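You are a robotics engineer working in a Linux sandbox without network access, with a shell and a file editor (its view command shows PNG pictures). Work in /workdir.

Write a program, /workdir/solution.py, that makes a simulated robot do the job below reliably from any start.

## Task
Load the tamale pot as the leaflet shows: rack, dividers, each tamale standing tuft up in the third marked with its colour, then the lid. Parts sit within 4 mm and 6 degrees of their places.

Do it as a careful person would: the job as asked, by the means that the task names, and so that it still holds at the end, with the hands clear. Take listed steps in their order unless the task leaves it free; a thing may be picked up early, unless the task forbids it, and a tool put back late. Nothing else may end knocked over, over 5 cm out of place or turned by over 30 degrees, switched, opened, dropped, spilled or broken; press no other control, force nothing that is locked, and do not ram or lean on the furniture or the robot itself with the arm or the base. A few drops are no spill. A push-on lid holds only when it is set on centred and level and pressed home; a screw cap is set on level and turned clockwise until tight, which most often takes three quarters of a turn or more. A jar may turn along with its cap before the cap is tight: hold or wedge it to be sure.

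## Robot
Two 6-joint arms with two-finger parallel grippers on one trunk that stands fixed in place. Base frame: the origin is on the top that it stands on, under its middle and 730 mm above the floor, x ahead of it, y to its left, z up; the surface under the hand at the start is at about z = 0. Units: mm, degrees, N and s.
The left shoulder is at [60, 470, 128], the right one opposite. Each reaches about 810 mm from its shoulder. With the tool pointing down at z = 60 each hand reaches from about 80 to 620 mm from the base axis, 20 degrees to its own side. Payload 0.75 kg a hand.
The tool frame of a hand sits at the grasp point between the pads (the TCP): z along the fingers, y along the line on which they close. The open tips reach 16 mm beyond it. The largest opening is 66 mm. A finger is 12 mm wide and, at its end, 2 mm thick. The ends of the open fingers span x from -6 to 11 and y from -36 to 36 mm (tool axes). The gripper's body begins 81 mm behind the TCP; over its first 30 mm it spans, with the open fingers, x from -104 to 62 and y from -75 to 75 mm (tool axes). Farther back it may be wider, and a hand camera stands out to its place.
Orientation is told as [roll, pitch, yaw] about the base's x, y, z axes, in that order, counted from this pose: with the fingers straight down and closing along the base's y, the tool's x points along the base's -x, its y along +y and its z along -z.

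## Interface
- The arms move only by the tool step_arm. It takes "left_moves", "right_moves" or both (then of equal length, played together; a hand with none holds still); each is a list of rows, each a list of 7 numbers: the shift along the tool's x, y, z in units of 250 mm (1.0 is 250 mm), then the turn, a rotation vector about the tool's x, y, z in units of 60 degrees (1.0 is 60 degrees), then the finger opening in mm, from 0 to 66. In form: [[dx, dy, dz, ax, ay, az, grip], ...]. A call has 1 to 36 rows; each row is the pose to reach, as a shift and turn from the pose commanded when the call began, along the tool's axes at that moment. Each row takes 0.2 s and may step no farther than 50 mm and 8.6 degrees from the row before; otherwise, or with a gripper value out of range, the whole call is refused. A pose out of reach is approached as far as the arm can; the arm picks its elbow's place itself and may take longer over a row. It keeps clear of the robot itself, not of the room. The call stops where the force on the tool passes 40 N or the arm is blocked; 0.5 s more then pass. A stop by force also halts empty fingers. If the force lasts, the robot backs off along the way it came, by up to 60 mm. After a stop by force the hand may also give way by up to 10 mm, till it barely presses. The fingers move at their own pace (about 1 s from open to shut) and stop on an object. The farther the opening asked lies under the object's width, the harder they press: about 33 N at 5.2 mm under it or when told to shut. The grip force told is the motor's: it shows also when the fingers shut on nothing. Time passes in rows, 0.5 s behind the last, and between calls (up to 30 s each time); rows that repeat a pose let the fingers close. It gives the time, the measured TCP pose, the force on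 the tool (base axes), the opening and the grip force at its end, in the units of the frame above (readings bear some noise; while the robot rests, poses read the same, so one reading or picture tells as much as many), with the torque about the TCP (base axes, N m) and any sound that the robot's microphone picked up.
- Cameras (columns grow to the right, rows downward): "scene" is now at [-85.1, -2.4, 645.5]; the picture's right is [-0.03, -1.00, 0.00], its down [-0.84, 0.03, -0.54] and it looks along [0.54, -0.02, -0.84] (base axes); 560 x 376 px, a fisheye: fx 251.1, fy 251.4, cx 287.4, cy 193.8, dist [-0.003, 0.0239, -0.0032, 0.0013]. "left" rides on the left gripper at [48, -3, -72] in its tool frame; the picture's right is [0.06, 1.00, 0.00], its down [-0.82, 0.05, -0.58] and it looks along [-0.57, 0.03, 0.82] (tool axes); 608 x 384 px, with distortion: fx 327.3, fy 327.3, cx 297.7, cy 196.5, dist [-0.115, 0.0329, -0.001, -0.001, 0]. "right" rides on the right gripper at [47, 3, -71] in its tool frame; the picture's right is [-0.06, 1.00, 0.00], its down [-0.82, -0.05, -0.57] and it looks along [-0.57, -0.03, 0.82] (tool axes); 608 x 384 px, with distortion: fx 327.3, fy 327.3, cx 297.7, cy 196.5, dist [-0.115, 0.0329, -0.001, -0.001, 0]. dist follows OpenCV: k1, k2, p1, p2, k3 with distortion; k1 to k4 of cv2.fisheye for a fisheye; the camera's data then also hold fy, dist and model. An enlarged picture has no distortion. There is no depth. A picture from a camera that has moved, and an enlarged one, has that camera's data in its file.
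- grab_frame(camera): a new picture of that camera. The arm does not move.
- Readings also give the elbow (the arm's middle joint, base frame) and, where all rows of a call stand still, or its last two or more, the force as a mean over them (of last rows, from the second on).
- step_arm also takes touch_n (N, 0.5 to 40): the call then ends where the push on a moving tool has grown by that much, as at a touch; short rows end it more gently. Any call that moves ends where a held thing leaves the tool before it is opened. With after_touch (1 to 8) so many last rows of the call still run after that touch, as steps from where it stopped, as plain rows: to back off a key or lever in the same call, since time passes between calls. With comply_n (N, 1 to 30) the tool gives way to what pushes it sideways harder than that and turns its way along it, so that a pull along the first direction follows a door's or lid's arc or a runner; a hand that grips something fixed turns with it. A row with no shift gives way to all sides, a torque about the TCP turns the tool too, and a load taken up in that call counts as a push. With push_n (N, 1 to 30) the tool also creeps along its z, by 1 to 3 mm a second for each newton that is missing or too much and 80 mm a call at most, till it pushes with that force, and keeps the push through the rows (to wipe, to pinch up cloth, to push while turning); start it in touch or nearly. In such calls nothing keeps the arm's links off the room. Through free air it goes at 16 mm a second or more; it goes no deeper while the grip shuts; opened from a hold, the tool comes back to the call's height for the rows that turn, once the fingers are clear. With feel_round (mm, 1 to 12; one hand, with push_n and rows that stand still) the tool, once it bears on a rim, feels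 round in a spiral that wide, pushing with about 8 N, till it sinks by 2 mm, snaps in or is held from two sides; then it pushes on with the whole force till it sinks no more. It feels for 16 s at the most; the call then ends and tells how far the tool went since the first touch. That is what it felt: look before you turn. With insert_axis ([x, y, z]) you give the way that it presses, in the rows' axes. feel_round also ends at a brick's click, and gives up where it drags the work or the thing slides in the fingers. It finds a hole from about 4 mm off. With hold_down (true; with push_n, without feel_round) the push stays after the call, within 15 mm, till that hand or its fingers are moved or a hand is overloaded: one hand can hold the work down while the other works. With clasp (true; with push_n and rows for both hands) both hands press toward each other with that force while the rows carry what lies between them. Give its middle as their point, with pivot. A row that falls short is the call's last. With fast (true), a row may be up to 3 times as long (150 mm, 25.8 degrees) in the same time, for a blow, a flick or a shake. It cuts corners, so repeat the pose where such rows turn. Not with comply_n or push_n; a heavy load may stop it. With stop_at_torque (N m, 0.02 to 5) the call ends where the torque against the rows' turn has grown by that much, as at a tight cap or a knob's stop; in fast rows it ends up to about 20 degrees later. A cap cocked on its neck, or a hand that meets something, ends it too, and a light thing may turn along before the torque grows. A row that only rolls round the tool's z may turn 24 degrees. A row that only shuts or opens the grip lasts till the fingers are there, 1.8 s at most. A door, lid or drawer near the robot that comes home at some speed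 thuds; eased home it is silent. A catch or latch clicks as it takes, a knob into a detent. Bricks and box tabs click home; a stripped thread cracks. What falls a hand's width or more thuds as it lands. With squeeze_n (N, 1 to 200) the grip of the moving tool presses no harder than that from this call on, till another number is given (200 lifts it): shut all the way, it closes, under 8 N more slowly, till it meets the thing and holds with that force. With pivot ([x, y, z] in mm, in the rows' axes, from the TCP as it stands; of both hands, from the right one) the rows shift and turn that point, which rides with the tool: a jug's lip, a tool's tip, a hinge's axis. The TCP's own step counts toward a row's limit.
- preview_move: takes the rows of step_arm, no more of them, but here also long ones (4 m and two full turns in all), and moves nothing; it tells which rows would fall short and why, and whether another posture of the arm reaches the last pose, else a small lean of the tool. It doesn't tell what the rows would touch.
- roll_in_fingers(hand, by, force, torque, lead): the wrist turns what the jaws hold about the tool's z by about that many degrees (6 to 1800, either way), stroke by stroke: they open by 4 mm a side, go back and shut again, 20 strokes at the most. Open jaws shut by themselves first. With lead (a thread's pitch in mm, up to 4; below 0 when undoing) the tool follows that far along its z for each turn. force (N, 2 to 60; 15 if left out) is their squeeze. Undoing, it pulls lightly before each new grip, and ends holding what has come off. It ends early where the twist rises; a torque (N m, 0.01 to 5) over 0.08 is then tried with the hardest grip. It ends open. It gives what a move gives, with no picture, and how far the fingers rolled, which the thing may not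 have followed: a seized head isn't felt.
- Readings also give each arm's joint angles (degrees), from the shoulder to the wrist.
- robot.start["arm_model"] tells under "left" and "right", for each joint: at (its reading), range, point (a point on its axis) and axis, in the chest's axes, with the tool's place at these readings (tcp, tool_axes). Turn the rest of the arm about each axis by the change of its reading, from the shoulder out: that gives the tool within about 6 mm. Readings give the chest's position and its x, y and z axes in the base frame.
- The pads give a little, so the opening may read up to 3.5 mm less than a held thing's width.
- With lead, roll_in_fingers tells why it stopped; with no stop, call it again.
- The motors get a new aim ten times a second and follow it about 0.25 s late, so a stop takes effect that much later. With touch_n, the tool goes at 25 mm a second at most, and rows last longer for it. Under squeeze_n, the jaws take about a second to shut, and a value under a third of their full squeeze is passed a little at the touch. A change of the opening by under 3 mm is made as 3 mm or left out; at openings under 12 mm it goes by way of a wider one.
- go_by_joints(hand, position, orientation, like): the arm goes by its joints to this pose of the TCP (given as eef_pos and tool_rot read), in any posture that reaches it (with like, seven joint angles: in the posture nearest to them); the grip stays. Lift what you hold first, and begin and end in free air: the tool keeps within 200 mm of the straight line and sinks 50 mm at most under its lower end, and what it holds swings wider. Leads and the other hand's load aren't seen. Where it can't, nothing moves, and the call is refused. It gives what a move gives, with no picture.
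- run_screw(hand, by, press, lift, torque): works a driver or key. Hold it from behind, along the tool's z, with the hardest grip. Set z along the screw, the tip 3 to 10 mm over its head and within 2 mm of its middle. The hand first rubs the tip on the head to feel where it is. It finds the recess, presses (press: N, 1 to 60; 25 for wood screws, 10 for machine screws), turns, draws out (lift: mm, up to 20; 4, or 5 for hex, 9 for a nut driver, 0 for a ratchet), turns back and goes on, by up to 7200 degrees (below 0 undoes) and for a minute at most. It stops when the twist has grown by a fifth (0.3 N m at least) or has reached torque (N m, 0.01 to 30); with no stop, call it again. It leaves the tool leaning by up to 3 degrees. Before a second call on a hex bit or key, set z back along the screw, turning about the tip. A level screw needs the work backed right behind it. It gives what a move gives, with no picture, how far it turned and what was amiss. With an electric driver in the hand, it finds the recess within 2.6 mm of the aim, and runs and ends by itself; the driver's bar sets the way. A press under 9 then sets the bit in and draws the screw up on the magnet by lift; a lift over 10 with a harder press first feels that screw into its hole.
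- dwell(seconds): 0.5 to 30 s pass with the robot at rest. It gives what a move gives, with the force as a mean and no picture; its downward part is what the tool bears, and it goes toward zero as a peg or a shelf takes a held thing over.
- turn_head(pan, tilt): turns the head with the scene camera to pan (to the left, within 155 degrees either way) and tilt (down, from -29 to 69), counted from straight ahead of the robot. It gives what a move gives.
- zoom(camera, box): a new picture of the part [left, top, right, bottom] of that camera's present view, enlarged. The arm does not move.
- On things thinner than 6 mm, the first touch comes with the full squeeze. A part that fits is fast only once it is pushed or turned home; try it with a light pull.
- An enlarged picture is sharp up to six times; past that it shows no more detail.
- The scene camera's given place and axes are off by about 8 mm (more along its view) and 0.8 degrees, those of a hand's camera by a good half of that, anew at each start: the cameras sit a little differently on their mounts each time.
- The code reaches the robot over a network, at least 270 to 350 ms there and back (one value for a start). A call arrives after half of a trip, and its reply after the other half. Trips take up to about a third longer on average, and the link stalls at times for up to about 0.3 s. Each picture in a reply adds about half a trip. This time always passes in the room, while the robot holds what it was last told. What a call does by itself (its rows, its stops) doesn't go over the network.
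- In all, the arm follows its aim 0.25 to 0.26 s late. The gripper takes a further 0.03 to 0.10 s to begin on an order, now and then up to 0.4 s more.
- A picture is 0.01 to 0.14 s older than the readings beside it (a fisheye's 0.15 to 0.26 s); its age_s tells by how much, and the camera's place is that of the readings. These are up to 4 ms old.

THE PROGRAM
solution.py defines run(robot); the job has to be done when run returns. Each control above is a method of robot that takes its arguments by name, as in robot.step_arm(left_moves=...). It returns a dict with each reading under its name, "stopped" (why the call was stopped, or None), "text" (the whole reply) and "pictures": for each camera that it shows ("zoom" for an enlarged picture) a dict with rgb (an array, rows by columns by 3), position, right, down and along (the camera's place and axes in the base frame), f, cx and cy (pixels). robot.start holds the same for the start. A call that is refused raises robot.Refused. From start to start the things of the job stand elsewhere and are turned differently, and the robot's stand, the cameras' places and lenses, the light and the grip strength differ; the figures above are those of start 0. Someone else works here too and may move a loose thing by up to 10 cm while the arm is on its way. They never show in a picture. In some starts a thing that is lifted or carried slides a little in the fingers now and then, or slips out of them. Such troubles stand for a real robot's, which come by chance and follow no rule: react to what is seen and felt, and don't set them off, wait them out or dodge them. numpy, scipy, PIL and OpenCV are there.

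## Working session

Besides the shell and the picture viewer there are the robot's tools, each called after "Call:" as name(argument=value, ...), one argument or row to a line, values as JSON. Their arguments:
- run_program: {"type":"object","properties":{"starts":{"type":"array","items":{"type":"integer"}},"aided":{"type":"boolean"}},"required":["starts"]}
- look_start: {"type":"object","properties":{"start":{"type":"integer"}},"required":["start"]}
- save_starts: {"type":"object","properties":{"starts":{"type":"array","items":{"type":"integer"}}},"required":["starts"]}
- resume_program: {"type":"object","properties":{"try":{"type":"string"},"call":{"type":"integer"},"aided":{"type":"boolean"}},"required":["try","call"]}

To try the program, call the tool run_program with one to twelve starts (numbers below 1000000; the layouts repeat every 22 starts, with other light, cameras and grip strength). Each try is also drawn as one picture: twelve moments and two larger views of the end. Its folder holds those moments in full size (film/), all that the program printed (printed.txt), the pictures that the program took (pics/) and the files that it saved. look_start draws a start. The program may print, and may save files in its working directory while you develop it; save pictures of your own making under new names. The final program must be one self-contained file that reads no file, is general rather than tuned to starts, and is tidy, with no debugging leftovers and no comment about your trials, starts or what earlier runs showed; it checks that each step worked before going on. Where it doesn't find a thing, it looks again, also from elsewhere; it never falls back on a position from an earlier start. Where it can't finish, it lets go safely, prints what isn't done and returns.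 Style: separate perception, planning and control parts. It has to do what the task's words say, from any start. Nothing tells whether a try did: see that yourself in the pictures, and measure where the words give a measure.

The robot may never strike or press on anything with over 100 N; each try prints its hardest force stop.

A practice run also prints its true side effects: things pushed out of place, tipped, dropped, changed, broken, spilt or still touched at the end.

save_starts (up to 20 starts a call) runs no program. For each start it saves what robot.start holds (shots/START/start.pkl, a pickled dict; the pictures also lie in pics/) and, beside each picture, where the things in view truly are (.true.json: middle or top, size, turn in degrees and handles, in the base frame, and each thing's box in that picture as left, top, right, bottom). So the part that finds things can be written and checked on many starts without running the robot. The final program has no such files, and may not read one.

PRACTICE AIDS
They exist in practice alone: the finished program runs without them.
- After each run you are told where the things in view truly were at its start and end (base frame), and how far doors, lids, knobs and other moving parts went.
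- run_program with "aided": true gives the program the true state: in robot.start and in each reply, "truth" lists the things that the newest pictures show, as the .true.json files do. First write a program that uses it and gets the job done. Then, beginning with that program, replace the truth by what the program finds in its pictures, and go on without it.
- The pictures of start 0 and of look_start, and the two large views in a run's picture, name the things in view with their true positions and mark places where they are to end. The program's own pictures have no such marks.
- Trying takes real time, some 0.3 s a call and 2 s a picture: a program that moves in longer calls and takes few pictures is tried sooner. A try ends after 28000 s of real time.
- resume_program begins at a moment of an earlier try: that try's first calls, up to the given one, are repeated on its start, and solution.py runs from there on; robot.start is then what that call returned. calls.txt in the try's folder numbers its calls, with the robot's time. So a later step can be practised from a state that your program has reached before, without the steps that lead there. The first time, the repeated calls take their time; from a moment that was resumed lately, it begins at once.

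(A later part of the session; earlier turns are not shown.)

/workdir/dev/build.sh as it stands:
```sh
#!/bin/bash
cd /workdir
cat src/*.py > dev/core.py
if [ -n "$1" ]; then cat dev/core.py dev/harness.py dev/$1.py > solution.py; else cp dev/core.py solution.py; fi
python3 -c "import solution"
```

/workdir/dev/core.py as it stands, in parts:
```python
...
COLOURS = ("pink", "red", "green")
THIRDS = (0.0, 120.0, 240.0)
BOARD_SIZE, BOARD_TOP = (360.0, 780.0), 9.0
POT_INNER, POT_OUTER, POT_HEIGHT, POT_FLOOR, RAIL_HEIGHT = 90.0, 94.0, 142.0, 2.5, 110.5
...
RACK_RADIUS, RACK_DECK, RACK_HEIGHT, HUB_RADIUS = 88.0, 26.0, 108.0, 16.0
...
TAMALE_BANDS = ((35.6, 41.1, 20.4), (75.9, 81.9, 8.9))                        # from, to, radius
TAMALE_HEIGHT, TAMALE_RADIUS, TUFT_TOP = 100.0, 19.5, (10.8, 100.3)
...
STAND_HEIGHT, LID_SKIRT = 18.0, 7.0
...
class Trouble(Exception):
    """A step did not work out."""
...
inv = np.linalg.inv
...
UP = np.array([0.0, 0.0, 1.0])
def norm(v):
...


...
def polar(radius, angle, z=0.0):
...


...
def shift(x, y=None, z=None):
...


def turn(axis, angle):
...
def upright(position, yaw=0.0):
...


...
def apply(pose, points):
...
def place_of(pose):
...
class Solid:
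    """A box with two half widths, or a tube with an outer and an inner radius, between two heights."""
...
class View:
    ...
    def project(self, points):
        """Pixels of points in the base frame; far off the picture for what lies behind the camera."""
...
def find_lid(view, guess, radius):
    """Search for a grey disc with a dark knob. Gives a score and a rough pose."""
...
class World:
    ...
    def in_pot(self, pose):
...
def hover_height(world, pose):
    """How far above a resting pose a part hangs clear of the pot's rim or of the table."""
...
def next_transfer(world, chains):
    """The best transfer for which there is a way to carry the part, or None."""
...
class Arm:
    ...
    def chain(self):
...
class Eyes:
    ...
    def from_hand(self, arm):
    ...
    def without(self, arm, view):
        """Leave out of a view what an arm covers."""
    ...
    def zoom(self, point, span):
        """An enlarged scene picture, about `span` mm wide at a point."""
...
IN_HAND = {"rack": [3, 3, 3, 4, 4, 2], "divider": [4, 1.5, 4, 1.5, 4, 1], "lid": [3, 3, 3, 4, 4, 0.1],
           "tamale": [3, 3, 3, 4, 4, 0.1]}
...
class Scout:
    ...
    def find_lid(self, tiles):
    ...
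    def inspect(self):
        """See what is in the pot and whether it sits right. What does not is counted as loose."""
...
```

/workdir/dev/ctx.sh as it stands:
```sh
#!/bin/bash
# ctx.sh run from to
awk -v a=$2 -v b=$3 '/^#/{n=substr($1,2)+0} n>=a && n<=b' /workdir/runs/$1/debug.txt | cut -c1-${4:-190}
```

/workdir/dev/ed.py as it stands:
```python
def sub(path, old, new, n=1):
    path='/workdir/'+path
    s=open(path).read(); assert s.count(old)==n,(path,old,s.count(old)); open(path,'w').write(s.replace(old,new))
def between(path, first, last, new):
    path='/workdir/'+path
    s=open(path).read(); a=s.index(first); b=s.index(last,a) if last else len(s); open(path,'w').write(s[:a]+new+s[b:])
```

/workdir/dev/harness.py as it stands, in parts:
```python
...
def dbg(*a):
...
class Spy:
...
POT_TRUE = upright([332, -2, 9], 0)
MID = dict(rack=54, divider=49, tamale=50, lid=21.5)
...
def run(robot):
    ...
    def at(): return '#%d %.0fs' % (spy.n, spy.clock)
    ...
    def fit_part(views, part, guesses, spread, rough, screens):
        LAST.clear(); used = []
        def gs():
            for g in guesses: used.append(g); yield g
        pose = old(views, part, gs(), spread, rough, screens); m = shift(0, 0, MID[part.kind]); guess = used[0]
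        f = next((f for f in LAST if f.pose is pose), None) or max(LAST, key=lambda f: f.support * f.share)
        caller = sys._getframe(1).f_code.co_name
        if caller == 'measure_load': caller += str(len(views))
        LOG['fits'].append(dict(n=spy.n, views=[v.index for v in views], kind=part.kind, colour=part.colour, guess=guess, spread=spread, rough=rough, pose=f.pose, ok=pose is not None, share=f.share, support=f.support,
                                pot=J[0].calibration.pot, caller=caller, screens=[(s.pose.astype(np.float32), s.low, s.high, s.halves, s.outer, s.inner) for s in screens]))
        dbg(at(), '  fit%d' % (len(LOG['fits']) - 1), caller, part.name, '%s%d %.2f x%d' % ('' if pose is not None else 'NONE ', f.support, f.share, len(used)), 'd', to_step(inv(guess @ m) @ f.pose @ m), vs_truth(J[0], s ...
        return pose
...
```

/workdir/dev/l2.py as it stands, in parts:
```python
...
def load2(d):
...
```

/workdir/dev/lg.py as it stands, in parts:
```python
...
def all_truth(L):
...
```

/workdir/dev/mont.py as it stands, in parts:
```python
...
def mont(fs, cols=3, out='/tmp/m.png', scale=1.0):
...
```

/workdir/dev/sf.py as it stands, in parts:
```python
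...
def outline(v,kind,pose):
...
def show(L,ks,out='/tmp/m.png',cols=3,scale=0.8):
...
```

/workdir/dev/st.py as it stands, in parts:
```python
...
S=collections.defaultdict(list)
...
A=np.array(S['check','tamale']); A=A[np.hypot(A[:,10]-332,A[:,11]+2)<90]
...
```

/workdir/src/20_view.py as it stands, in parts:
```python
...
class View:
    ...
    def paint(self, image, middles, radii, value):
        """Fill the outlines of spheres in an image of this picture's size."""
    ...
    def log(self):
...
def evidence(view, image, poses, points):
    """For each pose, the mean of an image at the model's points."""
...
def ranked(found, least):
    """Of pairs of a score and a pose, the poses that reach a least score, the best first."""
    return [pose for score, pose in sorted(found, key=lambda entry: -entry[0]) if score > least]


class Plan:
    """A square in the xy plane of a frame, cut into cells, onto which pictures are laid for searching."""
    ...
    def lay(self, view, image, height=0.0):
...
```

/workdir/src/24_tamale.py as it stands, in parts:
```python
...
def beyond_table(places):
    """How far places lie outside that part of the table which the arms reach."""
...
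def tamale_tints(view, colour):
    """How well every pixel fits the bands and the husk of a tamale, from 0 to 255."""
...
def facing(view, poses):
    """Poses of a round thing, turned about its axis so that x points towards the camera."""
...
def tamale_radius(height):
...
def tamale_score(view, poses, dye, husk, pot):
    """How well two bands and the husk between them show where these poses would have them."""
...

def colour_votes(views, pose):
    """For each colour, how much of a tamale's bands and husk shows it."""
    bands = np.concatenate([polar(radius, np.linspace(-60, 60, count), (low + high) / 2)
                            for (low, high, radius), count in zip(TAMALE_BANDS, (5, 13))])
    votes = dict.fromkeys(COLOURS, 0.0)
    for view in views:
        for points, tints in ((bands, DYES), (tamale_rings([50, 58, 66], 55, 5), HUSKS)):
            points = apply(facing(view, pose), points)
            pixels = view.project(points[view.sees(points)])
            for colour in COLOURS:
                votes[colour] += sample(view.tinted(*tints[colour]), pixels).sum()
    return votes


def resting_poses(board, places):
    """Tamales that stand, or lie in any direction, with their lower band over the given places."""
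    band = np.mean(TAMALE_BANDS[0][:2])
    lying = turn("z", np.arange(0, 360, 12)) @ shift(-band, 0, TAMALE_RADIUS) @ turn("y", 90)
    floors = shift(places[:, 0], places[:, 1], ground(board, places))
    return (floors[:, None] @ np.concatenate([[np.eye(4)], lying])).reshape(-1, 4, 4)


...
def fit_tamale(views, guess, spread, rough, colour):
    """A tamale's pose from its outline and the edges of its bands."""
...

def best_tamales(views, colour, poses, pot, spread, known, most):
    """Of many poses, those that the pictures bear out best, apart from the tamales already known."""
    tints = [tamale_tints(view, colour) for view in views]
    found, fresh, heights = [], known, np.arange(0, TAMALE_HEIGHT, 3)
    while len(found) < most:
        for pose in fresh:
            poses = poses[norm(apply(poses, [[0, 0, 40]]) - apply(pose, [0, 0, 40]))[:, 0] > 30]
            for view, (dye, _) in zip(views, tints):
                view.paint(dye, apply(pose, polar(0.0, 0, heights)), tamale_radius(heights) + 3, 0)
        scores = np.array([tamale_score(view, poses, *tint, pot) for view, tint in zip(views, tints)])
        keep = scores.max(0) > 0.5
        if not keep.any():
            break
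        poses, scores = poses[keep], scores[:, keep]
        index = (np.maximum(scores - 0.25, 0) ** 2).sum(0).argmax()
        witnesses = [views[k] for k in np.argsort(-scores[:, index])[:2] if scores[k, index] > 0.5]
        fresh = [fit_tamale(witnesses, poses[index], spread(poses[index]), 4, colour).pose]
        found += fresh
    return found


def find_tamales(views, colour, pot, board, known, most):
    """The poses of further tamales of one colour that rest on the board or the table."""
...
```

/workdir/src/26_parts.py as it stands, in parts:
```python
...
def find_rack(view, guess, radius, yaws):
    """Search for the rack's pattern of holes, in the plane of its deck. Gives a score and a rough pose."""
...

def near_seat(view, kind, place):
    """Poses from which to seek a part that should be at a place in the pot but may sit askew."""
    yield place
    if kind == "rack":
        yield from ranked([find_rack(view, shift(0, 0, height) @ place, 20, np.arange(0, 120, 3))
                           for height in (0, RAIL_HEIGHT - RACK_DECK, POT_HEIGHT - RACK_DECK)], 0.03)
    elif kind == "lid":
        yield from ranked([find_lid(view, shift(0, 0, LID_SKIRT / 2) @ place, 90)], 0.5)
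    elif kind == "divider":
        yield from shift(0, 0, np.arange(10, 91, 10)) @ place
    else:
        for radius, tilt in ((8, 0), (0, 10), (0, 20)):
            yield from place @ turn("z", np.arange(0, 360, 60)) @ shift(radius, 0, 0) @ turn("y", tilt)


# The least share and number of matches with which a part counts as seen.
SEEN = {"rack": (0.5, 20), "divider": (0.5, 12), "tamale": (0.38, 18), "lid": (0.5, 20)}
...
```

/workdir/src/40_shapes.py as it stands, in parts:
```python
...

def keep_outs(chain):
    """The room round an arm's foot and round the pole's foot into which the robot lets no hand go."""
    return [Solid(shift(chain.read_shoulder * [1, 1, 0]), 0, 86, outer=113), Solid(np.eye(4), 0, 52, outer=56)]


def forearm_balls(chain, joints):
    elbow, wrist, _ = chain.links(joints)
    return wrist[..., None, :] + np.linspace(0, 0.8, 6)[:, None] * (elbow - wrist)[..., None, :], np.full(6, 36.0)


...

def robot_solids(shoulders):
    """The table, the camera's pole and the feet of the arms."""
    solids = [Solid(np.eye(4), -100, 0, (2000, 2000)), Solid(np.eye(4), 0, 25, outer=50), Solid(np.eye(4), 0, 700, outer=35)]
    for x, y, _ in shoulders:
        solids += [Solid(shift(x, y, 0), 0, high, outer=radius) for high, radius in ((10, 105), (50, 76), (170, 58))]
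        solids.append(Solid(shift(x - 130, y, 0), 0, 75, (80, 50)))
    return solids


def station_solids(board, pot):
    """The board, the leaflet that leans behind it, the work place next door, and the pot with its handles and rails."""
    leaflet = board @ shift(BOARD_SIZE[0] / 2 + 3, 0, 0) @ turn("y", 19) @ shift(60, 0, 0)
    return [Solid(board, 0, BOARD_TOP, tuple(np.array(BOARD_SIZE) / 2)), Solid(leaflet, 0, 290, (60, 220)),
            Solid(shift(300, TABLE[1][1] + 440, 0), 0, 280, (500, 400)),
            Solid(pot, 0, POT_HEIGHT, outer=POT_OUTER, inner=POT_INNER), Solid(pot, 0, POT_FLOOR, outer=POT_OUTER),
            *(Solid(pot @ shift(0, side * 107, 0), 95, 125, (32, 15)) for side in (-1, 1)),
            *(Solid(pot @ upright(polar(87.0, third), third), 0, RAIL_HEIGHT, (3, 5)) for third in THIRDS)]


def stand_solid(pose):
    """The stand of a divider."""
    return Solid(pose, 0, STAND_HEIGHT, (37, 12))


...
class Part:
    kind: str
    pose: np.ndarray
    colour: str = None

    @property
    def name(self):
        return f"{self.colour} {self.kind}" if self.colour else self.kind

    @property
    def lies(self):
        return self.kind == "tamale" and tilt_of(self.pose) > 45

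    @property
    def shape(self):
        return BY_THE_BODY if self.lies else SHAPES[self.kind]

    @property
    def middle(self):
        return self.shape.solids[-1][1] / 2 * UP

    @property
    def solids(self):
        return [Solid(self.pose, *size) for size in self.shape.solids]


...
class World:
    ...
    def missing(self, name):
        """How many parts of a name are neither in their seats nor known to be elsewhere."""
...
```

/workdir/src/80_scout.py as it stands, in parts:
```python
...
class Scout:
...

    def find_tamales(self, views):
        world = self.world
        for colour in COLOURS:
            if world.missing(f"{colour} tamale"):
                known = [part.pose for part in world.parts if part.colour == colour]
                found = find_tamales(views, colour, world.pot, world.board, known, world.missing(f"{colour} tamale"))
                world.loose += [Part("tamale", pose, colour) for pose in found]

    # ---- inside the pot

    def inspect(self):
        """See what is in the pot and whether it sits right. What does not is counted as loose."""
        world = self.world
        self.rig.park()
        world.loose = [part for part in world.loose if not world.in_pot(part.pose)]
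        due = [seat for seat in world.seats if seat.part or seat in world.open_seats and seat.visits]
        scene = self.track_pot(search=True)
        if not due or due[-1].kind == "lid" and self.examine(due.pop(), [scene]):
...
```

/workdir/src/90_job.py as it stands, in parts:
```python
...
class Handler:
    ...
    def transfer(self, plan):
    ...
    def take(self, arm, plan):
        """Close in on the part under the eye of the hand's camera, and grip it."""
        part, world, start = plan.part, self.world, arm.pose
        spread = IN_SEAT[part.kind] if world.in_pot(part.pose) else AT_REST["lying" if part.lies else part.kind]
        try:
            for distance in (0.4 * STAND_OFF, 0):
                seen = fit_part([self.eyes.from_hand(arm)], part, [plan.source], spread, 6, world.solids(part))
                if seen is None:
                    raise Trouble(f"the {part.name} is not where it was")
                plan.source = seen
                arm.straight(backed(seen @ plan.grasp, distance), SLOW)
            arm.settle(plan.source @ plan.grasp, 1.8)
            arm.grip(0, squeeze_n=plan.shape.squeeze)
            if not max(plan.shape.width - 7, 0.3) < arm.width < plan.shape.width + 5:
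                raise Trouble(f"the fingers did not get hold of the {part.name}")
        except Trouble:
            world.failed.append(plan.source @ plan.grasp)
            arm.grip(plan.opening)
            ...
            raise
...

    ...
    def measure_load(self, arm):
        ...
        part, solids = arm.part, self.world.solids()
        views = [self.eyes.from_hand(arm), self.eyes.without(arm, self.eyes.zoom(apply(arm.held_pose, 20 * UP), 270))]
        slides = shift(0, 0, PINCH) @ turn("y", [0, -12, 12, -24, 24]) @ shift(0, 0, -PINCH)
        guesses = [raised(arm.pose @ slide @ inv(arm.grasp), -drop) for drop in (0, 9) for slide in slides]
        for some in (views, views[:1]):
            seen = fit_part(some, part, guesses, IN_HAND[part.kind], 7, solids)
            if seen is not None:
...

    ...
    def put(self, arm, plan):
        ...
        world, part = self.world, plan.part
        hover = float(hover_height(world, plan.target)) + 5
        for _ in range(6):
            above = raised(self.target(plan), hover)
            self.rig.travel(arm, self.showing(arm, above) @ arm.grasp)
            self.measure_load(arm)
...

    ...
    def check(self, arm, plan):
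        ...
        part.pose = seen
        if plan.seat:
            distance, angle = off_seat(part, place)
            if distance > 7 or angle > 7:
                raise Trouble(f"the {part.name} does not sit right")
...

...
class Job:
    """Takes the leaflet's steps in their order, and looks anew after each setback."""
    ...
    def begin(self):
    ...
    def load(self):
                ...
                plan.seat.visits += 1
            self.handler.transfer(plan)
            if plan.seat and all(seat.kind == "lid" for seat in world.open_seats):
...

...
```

```bash
cd /workdir && export OMP_NUM_THREADS=1 && python3 - <<'E'
import sys; sys.path.insert(0,'dev')
from ed import *
between('src/40_shapes.py','def keep_outs','def forearm_balls','''def keep_outs(chain):
    """The room round an arm's foot and round the camera's pole into which the robot lets no hand go."""
    return [Solid(shift(chain.read_shoulder * [1, 1, 0]), 0, 96, outer=117),
            Solid(np.eye(4), 0, 58, outer=60), Solid(np.eye(4), 0, 700, outer=52)]


''')
between('src/40_shapes.py','def station_solids','def stand_solid','''def station_solids(board, pot):
    """The board, the leaflet that leans behind it, and the pot with its handles and rails."""
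    leaflet = board @ shift(BOARD_SIZE[0] / 2 + 3, 0, 0) @ turn("y", 19) @ shift(60, 0, 0)
    return [Solid(board, 0, BOARD_TOP, tuple(np.array(BOARD_SIZE) / 2)), Solid(leaflet, 0, 290, (60, 220)),
            Solid(pot, 0, POT_HEIGHT, outer=POT_OUTER, inner=POT_INNER), Solid(pot, 0, POT_FLOOR, outer=POT_OUTER),
            *(Solid(pot @ shift(0, side * 107, 0), 95, 125, (32, 15)) for side in (-1, 1)),
            *(Solid(pot @ upright(polar(87.0, third), third), 0, RAIL_HEIGHT, (3, 5)) for third in THIRDS)]


''')
between('src/40_shapes.py','def robot_solids','    for x, y, _ in shoulders','''def fixed_solids(shoulders):
    """The table, the work place to its left, the chair to its right, the camera's pole and the feet of the arms."""
    solids = [Solid(np.eye(4), -100, 0, (2000, 2000)),
              Solid(shift(300, 1060, 0), 0, 280, (500, 400)), Solid(shift(780, -880, 0), 0, 280, (300, 300)),
              Solid(np.eye(4), 0, 25, outer=50), Solid(np.eye(4), 0, 700, outer=35)]
''')
sub('src/70_rig.py','robot_solids','fixed_solids')
sub('dev/p1.py','robot_solids','fixed_solids')
E
dev/build.sh none; cd dev; (python3 p1.py q $(seq 0 10) > /tmp/a.txt 2>&1 & python3 p1.py q $(seq 11 21) > /tmp/b.txt 2>&1; wait); cat /tmp/a.txt /tmp/b.txt | cut -c1-170
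```

```text
0 green tamale right PULL cost 15.3 lean  70 roll 30 op 35 [ 126. -336.   20.] -0.5 -> [  80. -297.   20.] 11.7 52  0.9 0.1
0 done 17 moves 12s worst 15.3 failed 0
1 pink tamale  right lay cost 7.2 lean  90 roll 0 op 63 [ 549. -340.   19.] 9.0 -> [ 290. -310.   28.] 9.5 41 52 0.7 0.1
1 green tamale right PULL cost 9.2 lean  70 roll 20 op 45 [ 202. -423.   19.] 3.0 -> [ 302. -423.   19.] 10.7 52  0.4 0.1
1 done 19 moves 14s worst 9.2 failed 0
2 done 14 moves 9s worst 8.6 failed 0
3 green tamale right lay cost 7.5 lean 100 roll 0 op 63 [129. -56.  19.] 8.3 -> [ 313. -215.   28.] 8.8 44 39 1.0 0.1
3 done 16 moves 13s worst 8.6 failed 0
4 done 15 moves 11s worst 8.6 failed 0
5 done 15 moves 11s worst 8.6 failed 0
6 done 15 moves 8s worst 8.6 failed 0
7 pink tamale  left  lay cost 7.4 lean  90 roll 0 op 63 [132.  72.  19.] 9.0 -> [235. 157.  28.] 9.5 71 48 1.3 0.2
7 done 17 moves 13s worst 8.6 failed 0
8 red tamale   right lay cost 7.2 lean  90 roll 0 op 63 [ 529. -420.   20.] 10.0 -> [ 480. -480.   20.] 9.5 47 38 0.8 0.1
8 done 17 moves 15s worst 8.6 failed 0
9 done 15 moves 17s worst 9.8 failed 0
10 done 15 moves 13s worst 8.6 failed 0
11 done 15 moves 13s worst 9.0 failed 0
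12 green tamale right PULL cost 7.0 lean  50 roll 10 op 45 [ 122. -309.   20.] 7.4 -> [  76. -271.   20.] 11.4 70  0.7 0.2
12 done 16 moves 13s worst 8.6 failed 0
13 red tamale   right lay cost 7.2 lean  90 roll 0 op 63 [ 543. -352.   19.] 9.0 -> [ 290. -310.   28.] 9.5 41 50 0.8 0.2
13 done 17 moves 12s worst 8.5 failed 0
14 done 15 moves 10s worst 8.5 failed 0
15 pink tamale  right PULL cost 9.3 lean  70 roll 20 op 45 [ 207. -428.   19.] 3.0 -> [ 301. -394.   19.] 10.7 51  0.4 0.1
15 done 19 moves 16s worst 9.3 failed 0
16 done 15 moves 15s worst 9.3 failed 1
17 red tamale   right PULL cost 7.3 lean  50 roll 10 op 45 [ 214. -416.   19.] 6.4 -> [ 274. -416.   19.] 10.4 69  0.4 0.1
17 done 17 moves 14s worst 8.6 failed 0
18 done 14 moves 11s worst 8.6 failed 0
19 done 15 moves 10s worst 8.5 failed 0
20 done 15 moves 14s worst 9.3 failed 0
21 done 16 moves 12s worst 8.9 failed 0
```

```bash
cd /workdir && export OMP_NUM_THREADS=1 && python3 - <<'E'
import sys; sys.path.insert(0,'dev')
from ed import *
between('src/24_tamale.py','def colour_votes','def resting_poses','')
between('src/24_tamale.py','def best_tamales',None,'''def apart(poses, other):
    """Whether tamales in these poses could be there beside another one."""
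    return norm(place_of((poses - other) @ shift(0, 0, 40))) > 30


def best_tamales(views, colour, poses, pot, spread, known, most):
    """Of many poses, those that the pictures bear out best, apart from the known tamales of this colour.

    Each comes as a pair of its merit and the fitted pose.
    """
    tints = [tamale_tints(view, colour) for view in views]
    found, fresh, heights = [], known, np.arange(0, TAMALE_HEIGHT, 3)
    while len(found) < most:
        for pose in fresh:
            poses = poses[apart(poses, pose)]
            for view, (dye, _) in zip(views, tints):
                view.paint(dye, apply(pose, polar(0.0, 0, heights)), tamale_radius(heights) + 3, 0)
        scores = np.array([tamale_score(view, poses, *tint, pot) for view, tint in zip(views, tints)])
        keep = scores.max(0) > 0.5
        if not keep.any():
            break
        poses, scores = poses[keep], scores[:, keep]
        merits = (np.maximum(scores - 0.25, 0) ** 2).sum(0)
        best = merits.argmax()
        witnesses = [views[k] for k in np.argsort(-scores[:, best])[:2] if scores[k, best] > 0.5]
        fresh = [fit_tamale(witnesses, poses[best], spread(poses[best]), 4, colour).pose]
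        found.append((merits[best], fresh[0]))
    return found


def likely_rests(views, colour, pot, board):
    """Poses on the board or the table in which some picture seems to show a tamale of a colour."""
    plan, poses = Plan(shift(300, 0, 33), 700, 3.0), []
    allowed = (norm((plan.points - place_of(pot))[..., :2]) > POT_OUTER + 12) & (beyond_table(plan.points) < 0)
    band = polar(TAMALE_BANDS[0][2], np.array([-50, 0, 50]), np.mean(TAMALE_BANDS[0][:2]))
    for view in views:
        dye, husk = tamale_tints(view, colour)
        likely = plan.lay(view, dye * (cv2.dilate(husk, np.ones((13, 13))) > 127)) > 127
        places = plan.points[ndimage.maximum_filter(likely, 19) & allowed]
        for batch in np.array_split(places, 1 + len(places) // 400):
            some = resting_poses(board, batch)
            some = some[evidence(view, dye, facing(view, some), band) > 63]
            poses.append(some[tamale_score(view, some, dye, husk, pot) > 0.5])
    return np.concatenate(poses)


''')
between('src/80_scout.py','    def find_tamales(self, views):','    # ---- inside the pot','''    def find_tamales(self, views):
        """Add the missing tamales that the views show. Where two colours claim one, the likelier has it."""
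        world, found = self.world, []
        for colour in COLOURS:
            wanted = world.missing(f"{colour} tamale")
            if wanted:
                poses = likely_rests(views, colour, world.pot, world.board)
                for other in world.tamales:
                    poses = poses[apart(poses, other.pose)]
                known = [other.pose for other in world.tamales if other.colour == colour]
                found += [(merit, Part("tamale", pose, colour))
                          for merit, pose in best_tamales(views, colour, poses, world.pot, resting_spread, known, wanted)]
        for part in ranked(found, 0):
            if all(apart(part.pose, other.pose) for other in world.tamales):
                world.loose.append(part)

''')
sub('src/40_shapes.py','''    @property
    def open_seats''','''    @property
    def tamales(self):
        return [part for part in self.parts if part.kind == "tamale"]

    @property
    def open_seats''')
sub('src/20_view.py','"""Of pairs of a score and a pose, the poses that reach a least score, the best first."""\n    return [pose for score, pose in','"""Of pairs of a score and a find, the finds that pass a least score, the best first."""\n    return [find for score, find in')
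E
dev/build.sh none; cat > dev/t47.py <<'E'
from l2 import *
for d in sorted(glob.glob('/workdir/runs/01[589]_start*/log.pkl'))[int(sys.argv[1])::2]:
    L=load2(d[:-8]); run=d.split('/')[-2]
    n,W=L['worlds'][0]; idx=[i for i,v in enumerate(L['views']) if v['n']<=n]
    hands=[i for i in idx if L['views'][i]['camera']!='scene']; first=hands[15] if len(hands)>=16 else hands[-1]
    tiles=[view(L,i) for i in range(first+1,first+13)]
    T=[t for t in all_truth(dict(start=L['start'],views=[L['views'][i] for i in idx])) if t['name'].endswith('tamale')]
    F=POT_TRUE@inv(W['pot']); own={}; other={}; ghosts=[]
    for c in COLOURS:
        for merit,pose in best_tamales(tiles,c,likely_rests(tiles,c,W['pot'],W['board']),W['pot'],resting_spread,[],6):
            m=apply(F@pose,50*UP); k=min(range(len(T)),key=lambda k:norm(m-T[k]['centre'])); e=norm(m-T[k]['centre'])
            if e<15 and c in T[k]['name']: own[k]=merit
            else: ghosts.append((c,k,merit,e))
    print(run,len(T),'found',len(own),'min %.2f'%min(own.values()),['%s on %s %.2f/%.2f d%.0f'%(c,T[k]['name'][:-7],m,own.get(k,0),e) for c,k,m,e in ghosts],flush=True)
E
cd dev; (python3 t47.py 0 > /tmp/a.txt 2>&1 & python3 t47.py 1 > /tmp/b.txt 2>&1; wait); cat /tmp/a.txt /tmp/b.txt | cut -c1-250
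```

```text
015_start0 9 found 8 min 0.60 []
015_start2 9 found 9 min 0.20 []
015_start4 9 found 9 min 0.62 []
018_start16 9 found 9 min 0.31 []
019_start11 9 found 8 min 0.50 []
019_start13 9 found 9 min 0.26 []
019_start17 9 found 8 min 0.60 []
019_start7 9 found 9 min 0.30 []
019_start9 9 found 9 min 0.20 []
015_start1 9 found 8 min 0.24 []
015_start3 9 found 9 min 0.32 []
015_start5 9 found 9 min 0.30 []
019_start10 9 found 8 min 0.55 []
019_start12 9 found 9 min 0.27 []
019_start15 9 found 8 min 0.55 []
019_start6 9 found 8 min 0.09 ['red on pink 0.15/0.51 d1']
019_start8 9 found 9 min 0.65 ['red on pink 0.22/0.97 d1']
```

```bash
cd /workdir && export OMP_NUM_THREADS=1 && cat dev/sf.py dev/st.py; cat > dev/t48.py <<'E'
from sf import *
for d in sorted(glob.glob('/workdir/runs/01[589]_start*/log.pkl')):
    L=load2(d[:-8]); run=d.split('/')[-2]; out=[]
    for k,f in enumerate(L['fits']):
        if f['kind']=='lid' and f['caller']=='examine':
            v=view(L,f['views'][0]); place=f['pot']@shift(0,0,POT_HEIGHT-LID_SKIRT)
            s,p=find_lid(v,shift(0,0,LID_SKIRT/2)@place,90); s0,p0=find_lid(v,place,90)
            out.append('%s share %.2f score %.2f %.2f d %s'%(f['ok'],f['share'],s,s0,place_of(p0-place)[:2].round(0)))
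    print(run,out)
E
cd dev; python3 t48.py
```

```text
# show fits: sf.py run fitindex...
from l2 import *
def screens_of(f): return [Solid(p.astype(float),*r) for p,*r in f['screens']]
def outline(v,kind,pose):
    if kind=='tamale':
        pts=[silhouette(v,pose,TAMALE_PROFILE,np.arange(0,100,2.))[0],polar(10.8,np.arange(0,360,15),100),polar(20.4,np.arange(0,360,10),38)]
    elif kind=='divider': pts=[e[0] for e in divider_edges(0)]
    elif kind=='lid': pts=[polar(95.,np.arange(0,360,4),8),polar(14.,np.arange(0,360,15),43)]
    else: pts=[HOLES]
    return apply(pose,np.concatenate(pts))
def show(L,ks,out='/tmp/m.png',cols=3,scale=0.8):
    ims=[]
    for k in ks:
        f=L['fits'][k]
        for i in f['views']:
            v=view(L,i); im=v.rgb.astype(np.uint8).copy(); im[v.hidden>0]=im[v.hidden>0]*0.8
            for p in v.project(outline(v,f['kind'],f['pose'])): cv2.circle(im,tuple(int(x) for x in np.round(p)),1,(0,255,255),-1)
            cv2.putText(im,'%d v%d %s'%(k,i,f['caller']),(3,14),0,0.5,(255,255,0)); ims.append(im)
    mont(ims,cols,out,scale)
if __name__=='__main__':
    L=load2('/workdir/runs/'+sys.argv[1]); show(L,[int(k) for k in sys.argv[2:]])
# statistics over runs: st.py 015
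import re,sys,glob,numpy as np,collections
np.set_printoptions(suppress=True,linewidth=200,precision=2)
S=collections.defaultdict(list)
def vec(t): return np.array(t.split(),float)
seats=[]
for a in (180,60,-60):
    for r,b in ((65.8,-36.4),(65.8,36.4),(40.4,0)): seats.append((332+r*np.cos(np.radians(a+b)),-2+r*np.sin(np.radians(a+b))))
seats=np.array(seats)
for pre in sys.argv[1:]:
  for f in sorted(glob.glob(f'/workdir/runs/{pre}*/debug.txt')):
    for l in open(f):
        m=re.search(r'fit\d+ (\S+) (?:(?:pink|red|green) )?(\w+) (NONE )?(\d+) ([\d.]+) x(\d+) d \[(.*?)\] true \[(.*?)\] err \[(.*?)\] tilt ([\d.]+)/(\d+)',l)
        if m:
            c,k,none,sup,sh,x,d,tr,err,t1,t2=m.groups()
            if k=='tamale' and (int(t2)>45): k='lying'
            S[c,k].append([bool(none),int(sup),float(sh),int(x),*vec(d),*vec(tr),*vec(err),float(t1),float(t2)])
for key in sorted(S):
    A=np.array(S[key]); ok=A[:,0]==0; B=A[ok]
    print('%-14s %-8s n %3d none %2d'%(*key,len(A),(~ok).sum()),'sup',np.percentile(B[:,1],[0,5,50]),'share',np.percentile(B[:,2],[0,5,50]),'multi %d'%(B[:,3]>1).sum(),'err mean',B[:,13:16].mean(0),'sd',B[:,13:16].std(0),'max',np.abs(B[:,13:16]).max(0),'tilt err sd %.1f max %.1f'%((B[:,16]-B[:,17]).std(),np.abs(B[:,16]-B[:,17]).max()))
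A=np.array(S['check','tamale']); A=A[np.hypot(A[:,10]-332,A[:,11]+2)<90]
k=np.linalg.norm(A[:,None,10:12]-seats,axis=-1).argmin(1); E=A[:,10:12]-seats[k]
for i in range(9):
    e=E[k==i]
    if len(e): print('seat',i,seats[i],'n',len(e),'mean',e.mean(0),'sd',e.std(0),'max',np.linalg.norm(e,axis=1).max().round(1))
print('all',np.percentile(np.linalg.norm(E,axis=1),[50,90,99,100]))
015_start0 ['True share 0.99 score 1.00 0.99 d [-10.   2.]']
015_start1 ['True share 1.00 score 1.00 1.00 d [-8.  2.]']
015_start2 ['True share 0.98 score 1.00 1.00 d [-6. -0.]']
015_start3 []
015_start4 ['True share 0.99 score 0.99 0.99 d [-8. -0.]']
015_start5 ['True share 0.97 score 1.00 1.00 d [-6.  0.]']
018_start16 ['True share 1.00 score 1.00 1.00 d [-6. -0.]']
019_start10 ['True share 0.98 score 1.00 1.00 d [-10.  -2.]']
019_start11 ['True share 0.99 score 1.00 1.00 d [-10.  -0.]']
019_start12 ['False share 0.32 score 0.29 0.29 d [20. 54.]', 'True share 0.99 score 1.00 1.00 d [-12.   0.]']
019_start13 ['True share 1.00 score 0.99 0.99 d [-8. -2.]']
019_start15 ['True share 0.99 score 1.00 1.00 d [-8.  2.]']
019_start17 ['True share 0.99 score 1.00 1.00 d [-8.  0.]']
019_start6 ['True share 0.99 score 0.99 0.99 d [-6. -0.]']
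019_start7 ['True share 0.96 score 1.00 1.00 d [-6.  0.]']
019_start8 ['True share 0.99 score 1.00 1.00 d [-8.  2.]']
019_start9 ['True share 1.00 score 1.00 1.00 d [-12.   4.]']
```

```bash
cd /workdir && export OMP_NUM_THREADS=1 && python3 - <<'E'
import sys; sys.path.insert(0,'dev')
from ed import *
between('src/26_parts.py','def near_seat','# The least share','''def near_seat(view, kind, place):
    """Poses from which to seek a part that should be at a place in the pot but may sit askew."""
    if kind == "lid":
        score, pose = find_lid(view, shift(0, 0, LID_SKIRT / 2) @ place, 90)
        return [place, pose] if score > 0.6 else []
    if kind == "rack":
        return [place, *ranked([find_rack(view, shift(0, 0, height) @ place, 20, np.arange(0, 120, 3))
                                for height in (0, RAIL_HEIGHT - RACK_DECK, POT_HEIGHT - RACK_DECK)], 0.03)]
    if kind == "divider":
        return shift(0, 0, np.arange(0, 91, 10)) @ place
    return [place, *(place @ turn("z", angle) @ shift(radius, 0, 0) @ turn("y", tilt)
                     for radius, tilt in ((8, 0), (0, 10), (0, 20)) for angle in range(0, 360, 60))]


''')
sub('src/90_job.py','''                seen = fit_part([self.eyes.from_hand(arm)], part, [plan.source], spread, 6, world.solids(part))
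                if seen is None:
                    raise Trouble(f"the {part.name} is not where it was")''','''                guesses = [plan.source, *shift(polar(9.0, np.arange(0, 360, 90))) @ plan.source]
                seen = fit_part([self.eyes.from_hand(arm)], part, guesses, spread, 6, world.solids(part))
                if seen is None:
                    raise Trouble(f"the {part.name} is not where it was")''')
sub('src/90_job.py','''        views = [self.eyes.from_hand(arm), self.eyes.without(arm, self.eyes.zoom(apply(arm.held_pose, 20 * UP), 270))]
''','''        views = [self.eyes.from_hand(arm)]
        if self.world.in_pot(arm.held_pose):
            views.append(self.eyes.without(arm, self.eyes.zoom(apply(arm.held_pose, 20 * UP), 270)))
''')
sub('src/90_job.py','''        for some in (views, views[:1]):
            seen = fit_part(some, part, guesses, IN_HAND[part.kind], 7, solids)''','''        for count in range(len(views), 0, -1):
            seen = fit_part(views[:count], part, guesses, IN_HAND[part.kind], 7, solids)''')
sub('src/90_job.py','''            if plan.seat:
                plan.seat.visits += 1
            self.handler.transfer(plan)''','''            self.handler.transfer(plan)''')
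sub('src/90_job.py','''        hover = float(hover_height(world, plan.target)) + 5
''','''        hover = float(hover_height(world, plan.target)) + 5
        if plan.seat:
            plan.seat.visits += 1
''')
sub('dev/harness.py','''        pose = old(views, part, gs(), spread, rough, screens); m = shift(0, 0, MID[part.kind]); guess = used[0]
''','''        pose = old(views, part, gs(), spread, rough, screens); m = shift(0, 0, MID[part.kind])
        if not used: dbg(at(), '  no guesses for', part.name); return pose
        guess = used[0]
''')
sub('dev/st.py','''    A=np.array(S[key]); ok=A[:,0]==0; B=A[ok]
''','''    A=np.array(S[key]); ok=A[:,0]==0; B=A[ok]
    if not len(B): print(key,'none',len(A)); continue
''')
E
cat > dev/e10.py <<'E'

def work(robot):
    job = Job(robot); world = job.world
    job.begin()
    for k in range(30):
        if not world.open_seats: break
        plan = next_transfer(world, job.rig.chains)
        job.handler.transfer(plan)
        n = sum(bool(s.part) for s in world.seats)
        if plan.seat and n in (1, 2, 3, 4, 6, 8, 10, 11, 12):
            before = [bool(s.part) for s in world.seats]; visits = [s.visits for s in world.seats]
            for s in world.open_seats: s.visits = 1
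            dbg('TEST', ''.join('x' if b else '.' for b in before))
            job.scout.inspect()
            if before != [bool(s.part) for s in world.seats] or any(world.in_pot(p.pose) for p in world.loose):
                dbg('MISMATCH'); print('mismatch at', n)
            world.loose = [p for p in world.loose if not world.in_pot(p.pose)]
            for s, b, v in zip(world.seats, before, visits):
                s.visits = v; s.part = (s.part or Part(s.kind, world.pot @ s.pose, s.colour)) if b else None
        if n == 12: break
E
dev/build.sh e10
```

```text
(no output)
```

Call:
run_program(
  starts=[2,14,18,20],
  aided=true,
)

```text
start 2: the program ran to its end; ended at 913 s after 514 calls; force stops 0; side effects: none; picture: runs/020_start2/film.png
truly, at the start (base frame, mm): steaming rack middle [249.0, 213.0, 63.0], turned -90.0 degrees; divider middle [447.0, -170.0, 58.0], turned 0.0 degrees; divider middle [447.0, -240.0, 58.0], turned 0.0 degrees; divider middle [447.0, -310.0, 58.0], turned 0.0 degrees; green tamale middle [265.0, -270.0, 59.0], turned -34.0 degrees; green tamale middle [304.0, -388.0, 59.0], turned -150.0 degrees; green tamale middle [-2.0, -226.0, 50.0], turned -42.0 degrees; red tamale middle [168.0, -236.0, 59.0], turned 78.0 degrees; red tamale middle [365.0, -178.0, 59.0], turned 155.0 degrees; red tamale middle [425.0, -412.0, 50.0], turned 128.0 degrees; pink tamale middle [62.0, -107.0, 50.0], turned -156.0 degrees; pink tamale middle [102.0, 15.0, 50.0], turned 172.0 degrees; pink tamale middle [342.0, -242.0, 59.0], turned -74.0 degrees; tamale pot lid middle [420.0, 290.0, 31.0], turned -90.0 degrees; milk fudge middle [230.0, 701.0, 9.0], turned 176.0 degrees; coconut bar middle [90.0,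 691.0, 9.0], turned -175.0 degrees
truly, at the end (base frame, mm): steaming rack middle [334.0, -2.0, 67.0], turned -90.0 degrees; divider middle [310.0, -43.0, 88.0], turned 60.0 degrees; divider middle [309.0, 41.0, 88.0], turned 121.0 degrees; divider middle [380.0, -1.0, 88.0], turned 0.0 degrees; green tamale middle [392.0, -27.0, 89.0], turned -73.0 degrees; green tamale middle [353.0, -37.0, 89.0], turned -110.0 degrees; green tamale middle [324.0, -68.0, 89.0], turned -63.0 degrees; red tamale middle [324.0, 66.0, 89.0], turned 57.0 degrees; red tamale middle [389.0, 25.0, 89.0], turned 164.0 degrees; red tamale middle [425.0, -412.0, 50.0], turned 128.0 degrees; pink tamale middle [280.0, -41.0, 89.0], turned -96.0 degrees; pink tamale middle [291.0, -3.0, 89.0], turned 123.0 degrees; pink tamale middle [281.0, 37.0, 89.0], turned -13.0 degrees; tamale pot lid middle [420.0, 290.0, 31.0], turned -90.0 degrees; tamale pot middle [332.0, -2.0, 80.0], turned -90.0 degrees; steamer board middle [337.0, -2.0, 14.0], turned -90.0 degrees

start 14: the program ran to its end; ended at 972 s after 534 calls; force stops 0; side effects: none; picture: runs/020_start14/film.png
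truly, at the start (base frame, mm): steaming rack middle [218.0, 244.0, 63.0], turned 5.0 degrees; divider middle [447.0, -170.0, 58.0], turned 0.0 degrees; divider middle [447.0, -240.0, 58.0], turned 0.0 degrees; divider middle [447.0, -310.0, 58.0], turned 0.0 degrees; green tamale middle [23.0, -164.0, 50.0], turned 171.0 degrees; green tamale middle [262.0, -475.0, 19.0], turned 176.0 degrees; green tamale middle [201.0, -51.0, 59.0], turned -172.0 degrees; red tamale middle [200.0, -172.0, 59.0], turned -144.0 degrees; red tamale middle [480.0, -92.0, 59.0], turned -161.0 degrees; red tamale middle [495.0, -352.0, 59.0], turned 84.0 degrees; pink tamale middle [251.0, -251.0, 59.0], turned -145.0 degrees; pink tamale middle [60.0, -98.0, 50.0], turned 153.0 degrees; pink tamale middle [368.0, -286.0, 59.0], turned 4.0 degrees; tamale pot lid middle [452.0, 325.0, 31.0], turned -89.0 degrees; tamale pot middle [332.0, -2.0, 80.0], turned -90.0 degrees; milk fudge middle [230.0, 701.0, 9.0], turned 176.0 degrees
truly, at the end (base frame, mm): steaming rack middle [332.0, -2.0, 67.0], turned 30.0 degrees; divider middle [309.0, -43.0, 88.0], turned 60.0 degrees; divider middle [309.0, 39.0, 88.0], turned 120.0 degrees; divider middle [379.0, -1.0, 88.0], turned 0.0 degrees; green tamale middle [325.0, -68.0, 89.0], turned 118.0 degrees; green tamale middle [351.0, -37.0, 89.0], turned -74.0 degrees; green tamale middle [390.0, -30.0, 89.0], turned 124.0 degrees; red tamale middle [389.0, 24.0, 89.0], turned -85.0 degrees; red tamale middle [480.0, -92.0, 59.0], turned -161.0 degrees; red tamale middle [325.0, 63.0, 89.0], turned 135.0 degrees; pink tamale middle [291.0, -2.0, 89.0], turned -133.0 degrees; pink tamale middle [279.0, -40.0, 89.0], turned -147.0 degrees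; pink tamale middle [280.0, 36.0, 89.0], turned 74.0 degrees; tamale pot lid middle [452.0, 325.0, 31.0], turned -89.0 degrees; tamale pot middle [332.0, -2.0, 80.0], turned -90.0 degrees; steamer board middle [337.0, -2.0, 14.0], turned -90.0 degrees

start 18: the program ran to its end; ended at 918 s after 526 calls; force stops 0; side effects: none; picture: runs/020_start18/film.png
truly, at the start (base frame, mm): steaming rack middle [187.0, 251.0, 61.0], turned 150.0 degrees; divider middle [447.0, -170.0, 58.0], turned 0.0 degrees; divider middle [447.0, -240.0, 58.0], turned 0.0 degrees; divider middle [447.0, -310.0, 58.0], turned 0.0 degrees; green tamale middle [164.0, -220.0, 59.0], turned -69.0 degrees; green tamale middle [177.0, -13.0, 59.0], turned -69.0 degrees; green tamale middle [167.0, -106.0, 59.0], turned 29.0 degrees; red tamale middle [276.0, -230.0, 59.0], turned 64.0 degrees; red tamale middle [482.0, -26.0, 59.0], turned 35.0 degrees; red tamale middle [445.0, -376.0, 59.0], turned 49.0 degrees; pink tamale middle [187.0, -334.0, 59.0], turned 161.0 degrees; pink tamale middle [190.0, 55.0, 59.0], turned -75.0 degrees; pink tamale middle [323.0, -370.0, 59.0], turned -63.0 degrees; tamale pot lid middle [420.0, 290.0, 31.0], turned -90.0 degrees; milk fudge middle [230.0, 701.0, 9.0], turned 176.0 degrees; coconut bar middle [90.0, 691.0, 9.0], turned -175.0 degrees
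truly, at the end (base frame, mm): steaming rack middle [332.0, -3.0, 67.0], turned 150.0 degrees; divider middle [309.0, -43.0, 88.0], turned 60.0 degrees; divider middle [308.0, 40.0, 88.0], turned 120.0 degrees; divider middle [380.0, -2.0, 88.0], turned 1.0 degrees; green tamale middle [392.0, -30.0, 89.0], turned -121.0 degrees; green tamale middle [351.0, -37.0, 89.0], turned -83.0 degrees; green tamale middle [326.0, -68.0, 89.0], turned 44.0 degrees; red tamale middle [325.0, 64.0, 89.0], turned 60.0 degrees; red tamale middle [482.0, -26.0, 59.0], turned 35.0 degrees; red tamale middle [392.0, 25.0, 89.0], turned 87.0 degrees; pink tamale middle [278.0, -42.0, 89.0], turned 149.0 degrees; pink tamale middle [292.0, -3.0, 89.0], turned -96.0 degrees; pink tamale middle [276.0, 38.0, 89.0], turned 18.0 degrees; tamale pot lid middle [420.0, 290.0, 31.0], turned -90.0 degrees; tamale pot middle [332.0, -2.0, 80.0], turned -90.0 degrees; steamer board middle [337.0, -2.0, 14.0], turned -90.0 degrees
truly, parts that move: pink gift box right inner wall turns from 90 (shut) to 0 (open) degrees: 0 at the start, 0 to 0 on the way, 0 at the end

start 20: the program ran to its end; ended at 292 s after 191 calls; force stops 0; side effects: none; picture: runs/020_start20/film.png
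truly, at the start (base frame, mm): steaming rack middle [249.0, 213.0, 63.0], turned -90.0 degrees; divider middle [447.0, -170.0, 58.0], turned 0.0 degrees; divider middle [447.0, -240.0, 58.0], turned 0.0 degrees; divider middle [447.0, -310.0, 58.0], turned 0.0 degrees; green tamale middle [79.0, -138.0, 20.0], turned -91.0 degrees; green tamale middle [74.0, 65.0, 50.0], turned -41.0 degrees; green tamale middle [-6.0, -269.0, 50.0], turned 6.0 degrees; red tamale middle [279.0, -381.0, 59.0], turned 0.0 degrees; red tamale middle [354.0, -172.0, 59.0], turned 40.0 degrees; red tamale middle [498.0, -381.0, 59.0], turned -176.0 degrees; pink tamale middle [179.0, -54.0, 59.0], turned -134.0 degrees; pink tamale middle [227.0, -173.0, 59.0], turned 99.0 degrees; pink tamale middle [342.0, -242.0, 59.0], turned -74.0 degrees; tamale pot lid middle [501.0, 330.0, 31.0], turned -84.0 degrees; milk fudge middle [230.0, 701.0, 9.0], turned 176.0 degrees; coconut bar middle [90.0, 691.0, 9.0], turned -175.0 degrees
truly, at the end (base frame, mm): steaming rack middle [334.0, -2.0, 67.0], turned -90.0 degrees; divider middle [447.0, -170.0, 58.0], turned 0.0 degrees; divider middle [309.0, 40.0, 88.0], turned 121.0 degrees; divider middle [381.0, -2.0, 88.0], turned 0.0 degrees; green tamale middle [79.0, -138.0, 20.0], turned -91.0 degrees; green tamale middle [74.0, 65.0, 50.0], turned -41.0 degrees; green tamale middle [-6.0, -269.0, 50.0], turned 6.0 degrees; red tamale middle [279.0, -381.0, 59.0], turned 0.0 degrees; red tamale middle [354.0, -172.0, 59.0], turned 40.0 degrees; red tamale middle [498.0, -381.0, 59.0], turned -176.0 degrees; pink tamale middle [179.0, -54.0, 59.0], turned -134.0 degrees; pink tamale middle [227.0, -173.0, 59.0], turned 99.0 degrees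; pink tamale middle [342.0, -242.0, 59.0], turned -74.0 degrees; tamale pot lid middle [501.0, 330.0, 31.0], turned -84.0 degrees; tamale pot middle [332.0, -2.0, 80.0], turned -90.0 degrees; steamer board middle [337.0, -2.0, 14.0], turned -90.0 degrees
ack (most recent call last):
  File "solution.py", line 2124, in run
    (work if 'work' in globals() else _run)(spy)
    ~~~~~~~~~~~~~~~~~~~~~~~~~~~~~~~~~~~~~~~^^^^^
  File "solution.py", line 2137, in work
    job.handler.transfer(plan)
    ~~~~~~~~~~~~~~~~~~~~^^^^^^
  File "solution.py", line 2062, in g
    r = f(self, *a, **k)
  File "solution.py", line 1805, in transfer
    self.check(arm, plan)
    ~~~~~~~~~~^^^^^^^^^^^
  File "solution.py", line 1940, in check
    raise Trouble(f"the {part.name} is not seen where it was put")
<run_path>.Trouble: the divider is not seen where it was put
```

```bash
cd /workdir && grep -h "MISMATCH" runs/020_*/debug.txt | wc -l; python3 - <<'E'
import re,glob,collections,numpy as np
S=collections.defaultdict(list)
for f in sorted(glob.glob('/workdir/runs/020_*/debug.txt')):
    for l in open(f):
        m=re.search(r'(fit\d+) examine (?:(?:pink|red|green) )?(\w+) (NONE )?(\d+) ([\d.]+) x(\d+)',l)
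        if m: S[m[2],bool(m[3])].append((float(m[5]),int(m[4]),f.split('/')[-2][4:],m[1]))
for k,v in S.items():
    v.sort(reverse=k[1]); print(k,len(v),v[:6])
E
grep -n "check divider" runs/020_*/debug.txt runs/019_*/debug.txt | awk '{print $1,$2,$3,$6,$7,$8}' | sort -k4 -n | head -12
```

```text
0
('divider', True) 23 [(0.48, 46, 'start2', 'fit9'), (0.46, 50, 'start14', 'fit17'), (0.45, 58, 'start20', 'fit18'), (0.43, 56, 'start18', 'fit10'), (0.41, 84, 'start18', 'fit18'), (0.41, 81, 'start18', 'fit25')]
('divider', False) 64 [(0.63, 55, 'start2', 'fit83'), (0.64, 49, 'start18', 'fit83'), (0.66, 66, 'start18', 'fit31'), (0.67, 63, 'start14', 'fit48'), (0.68, 54, 'start18', 'fit65'), (0.68, 72, 'start14', 'fit24')]
('tamale', True) 52 [(0.31, 36, 'start2', 'fit120'), (0.29, 54, 'start14', 'fit92'), (0.28, 54, 'start14', 'fit108'), (0.24, 51, 'start18', 'fit120'), (0.24, 46, 'start14', 'fit54'), (0.24, 37, 'start14', 'fit89')]
('tamale', False) 81 [(0.59, 77, 'start14', 'fit101'), (0.61, 89, 'start14', 'fit68'), (0.62, 77, 'start18', 'fit121'), (0.62, 78, 'start14', 'fit121'), (0.62, 88, 'start2', 'fit68'), (0.62, 90, 'start2', 'fit86')]
runs/019_start9/debug.txt:130:#194 288s fit20 NONE 9 0.53
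runs/020_start20/debug.txt:124:#191 291s fit22 NONE 10 0.56
runs/020_start18/debug.txt:125:#192 305s fit22 13 0.68 x1
runs/020_start14/debug.txt:157:#229 371s fit29 16 0.89 x1
runs/019_start6/debug.txt:142:#210 311s fit21 17 0.94 x1
runs/019_start8/debug.txt:133:#197 307s fit20 17 0.94 x1
runs/019_start9/debug.txt:104:#165 249s fit16 17 1.00 x1
runs/020_start2/debug.txt:157:#231 361s fit29 17 0.94 x1
runs/019_start10/debug.txt:103:#165 256s fit16 18 1.00 x1
runs/019_start10/debug.txt:129:#194 296s fit20 18 1.00 x1
runs/019_start10/debug.txt:77:#136 216s fit12 18 1.00 x1
runs/019_start11/debug.txt:105:#166 254s fit16 18 0.95 x1
```

```bash
cd /workdir && export OMP_NUM_THREADS=1 && dev/ctx.sh 020_start20 186 192 220; cd dev; python3 - <<'E'
from sf import *
ims=[]
for run,k in (('020_start20',22),('020_start18',22),('019_start9',20),('019_start10',20)):
    L=load2('/workdir/runs/'+run); f=L['fits'][k]; v=view(L,f['views'][0]); im=v.rgb.astype(np.uint8).copy()
    for p in v.project(outline(v,f['kind'],f['pose']))[::2]: cv2.circle(im,tuple(int(x) for x in np.round(p)),1,(0,255,255),-1)
    ims.append(im)
mont(ims,2,'/tmp/m.png',1.0)
E
grep -h "examine divider NONE" ../runs/020_*/debug.txt | cut -c1-110 | sort -k8 -r | head -8
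```

```text
#186 284s   slid? False v73 4 1.00 true [310.  40. 159.] err [-1.1 -1.   1.4] tilt 0.1/1 dyaw -0.9
#187 287s     straight z 129 miss [-0.7  0.5  4. ] [ 0.4  0.1 -0.2] w 1.0 F [2.  1.3 6.5]
#188 288s   grip 10 {} width 9.9 force 0.0
#189 290s     straight z 152 miss [-0.3 -0.2  0.1] [-0.1 -0.2  0.1] w 9.9 F [ 0.8  0.5 -3.6]
#190 291s     straight z 186 miss [ 2.3 -2.4  2.2] [-0.1 -0.3 -0.1] w 25.7 F [-0.1  0.  -3.5]
#191 291s   fit22 check divider NONE 10 0.56 x1 d [ 0.  -0.2  0.   0.1 -0.  -1.2] true [309.  40.  88.] err [-0.5 -1.3 -1.4] tilt 0.1/0 dyaw -2.1
Traceback (most recent call last):
  File "solution.py", line 2124, in run
    (work if 'work' in globals() else _run)(spy)
    ~~~~~~~~~~~~~~~~~~~~~~~~~~~~~~~~~~~~~~~^^^^^
  File "solution.py", line 2137, in work
    job.handler.transfer(plan)
    ~~~~~~~~~~~~~~~~~~~~^^^^^^
  File "solution.py", line 2062, in g
    r = f(self, *a, **k)
  File "solution.py", line 1805, in transfer
    self.check(arm, plan)
    ~~~~~~~~~~^^^^^^^^^^^
  File "solution.py", line 1940, in check
    raise Trouble(f"the {part.name} is not seen where it was put")
<run_path>.Trouble: the divider is not seen where it was put

#191 291s end
#116 188s   fit9 examine divider NONE 46 0.48 x10 d [-4.5  1.  -3.5 -0.2  3.7 -1. ] true [ 447. -170.   58.] e
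#159 264s   fit17 examine divider NONE 50 0.46 x10 d [-2.4  0.4 13.5 -0.1  3.6 -1.9] true [379.  -2.  88.] err
#161 251s   fit18 examine divider NONE 58 0.45 x10 d [-3.3  3.4 13.7  3.2  2.6 -1.3] true [381.  -2.  88.] err
#117 194s   fit10 examine divider NONE 56 0.43 x10 d [-4.3 -2.1 12.6 -4.7  1.7  2.4] true [ 447. -170.   58.] 
#205 329s   fit25 examine divider NONE 81 0.41 x10 d [-2.6 -0.1 79.7 -0.2 -1.2  0.9] true [380.  -2.  88.] err
#163 264s   fit18 examine divider NONE 84 0.41 x10 d [-1.3 -2.6 88.3 -1.  -0.6  0.7] true [380.  -2.  88.] err
#115 193s   fit9 examine divider NONE 56 0.40 x10 d [-3.4 -0.3 38.9  0.7  3.1  0.6] true [ 447. -170.   58.] e
#163 264s   fit17 examine divider NONE 59 0.39 x10 d [-3.3  0.1 66.5  2.4 -1.1 -2.1] true [380.  -2.  88.] err
```

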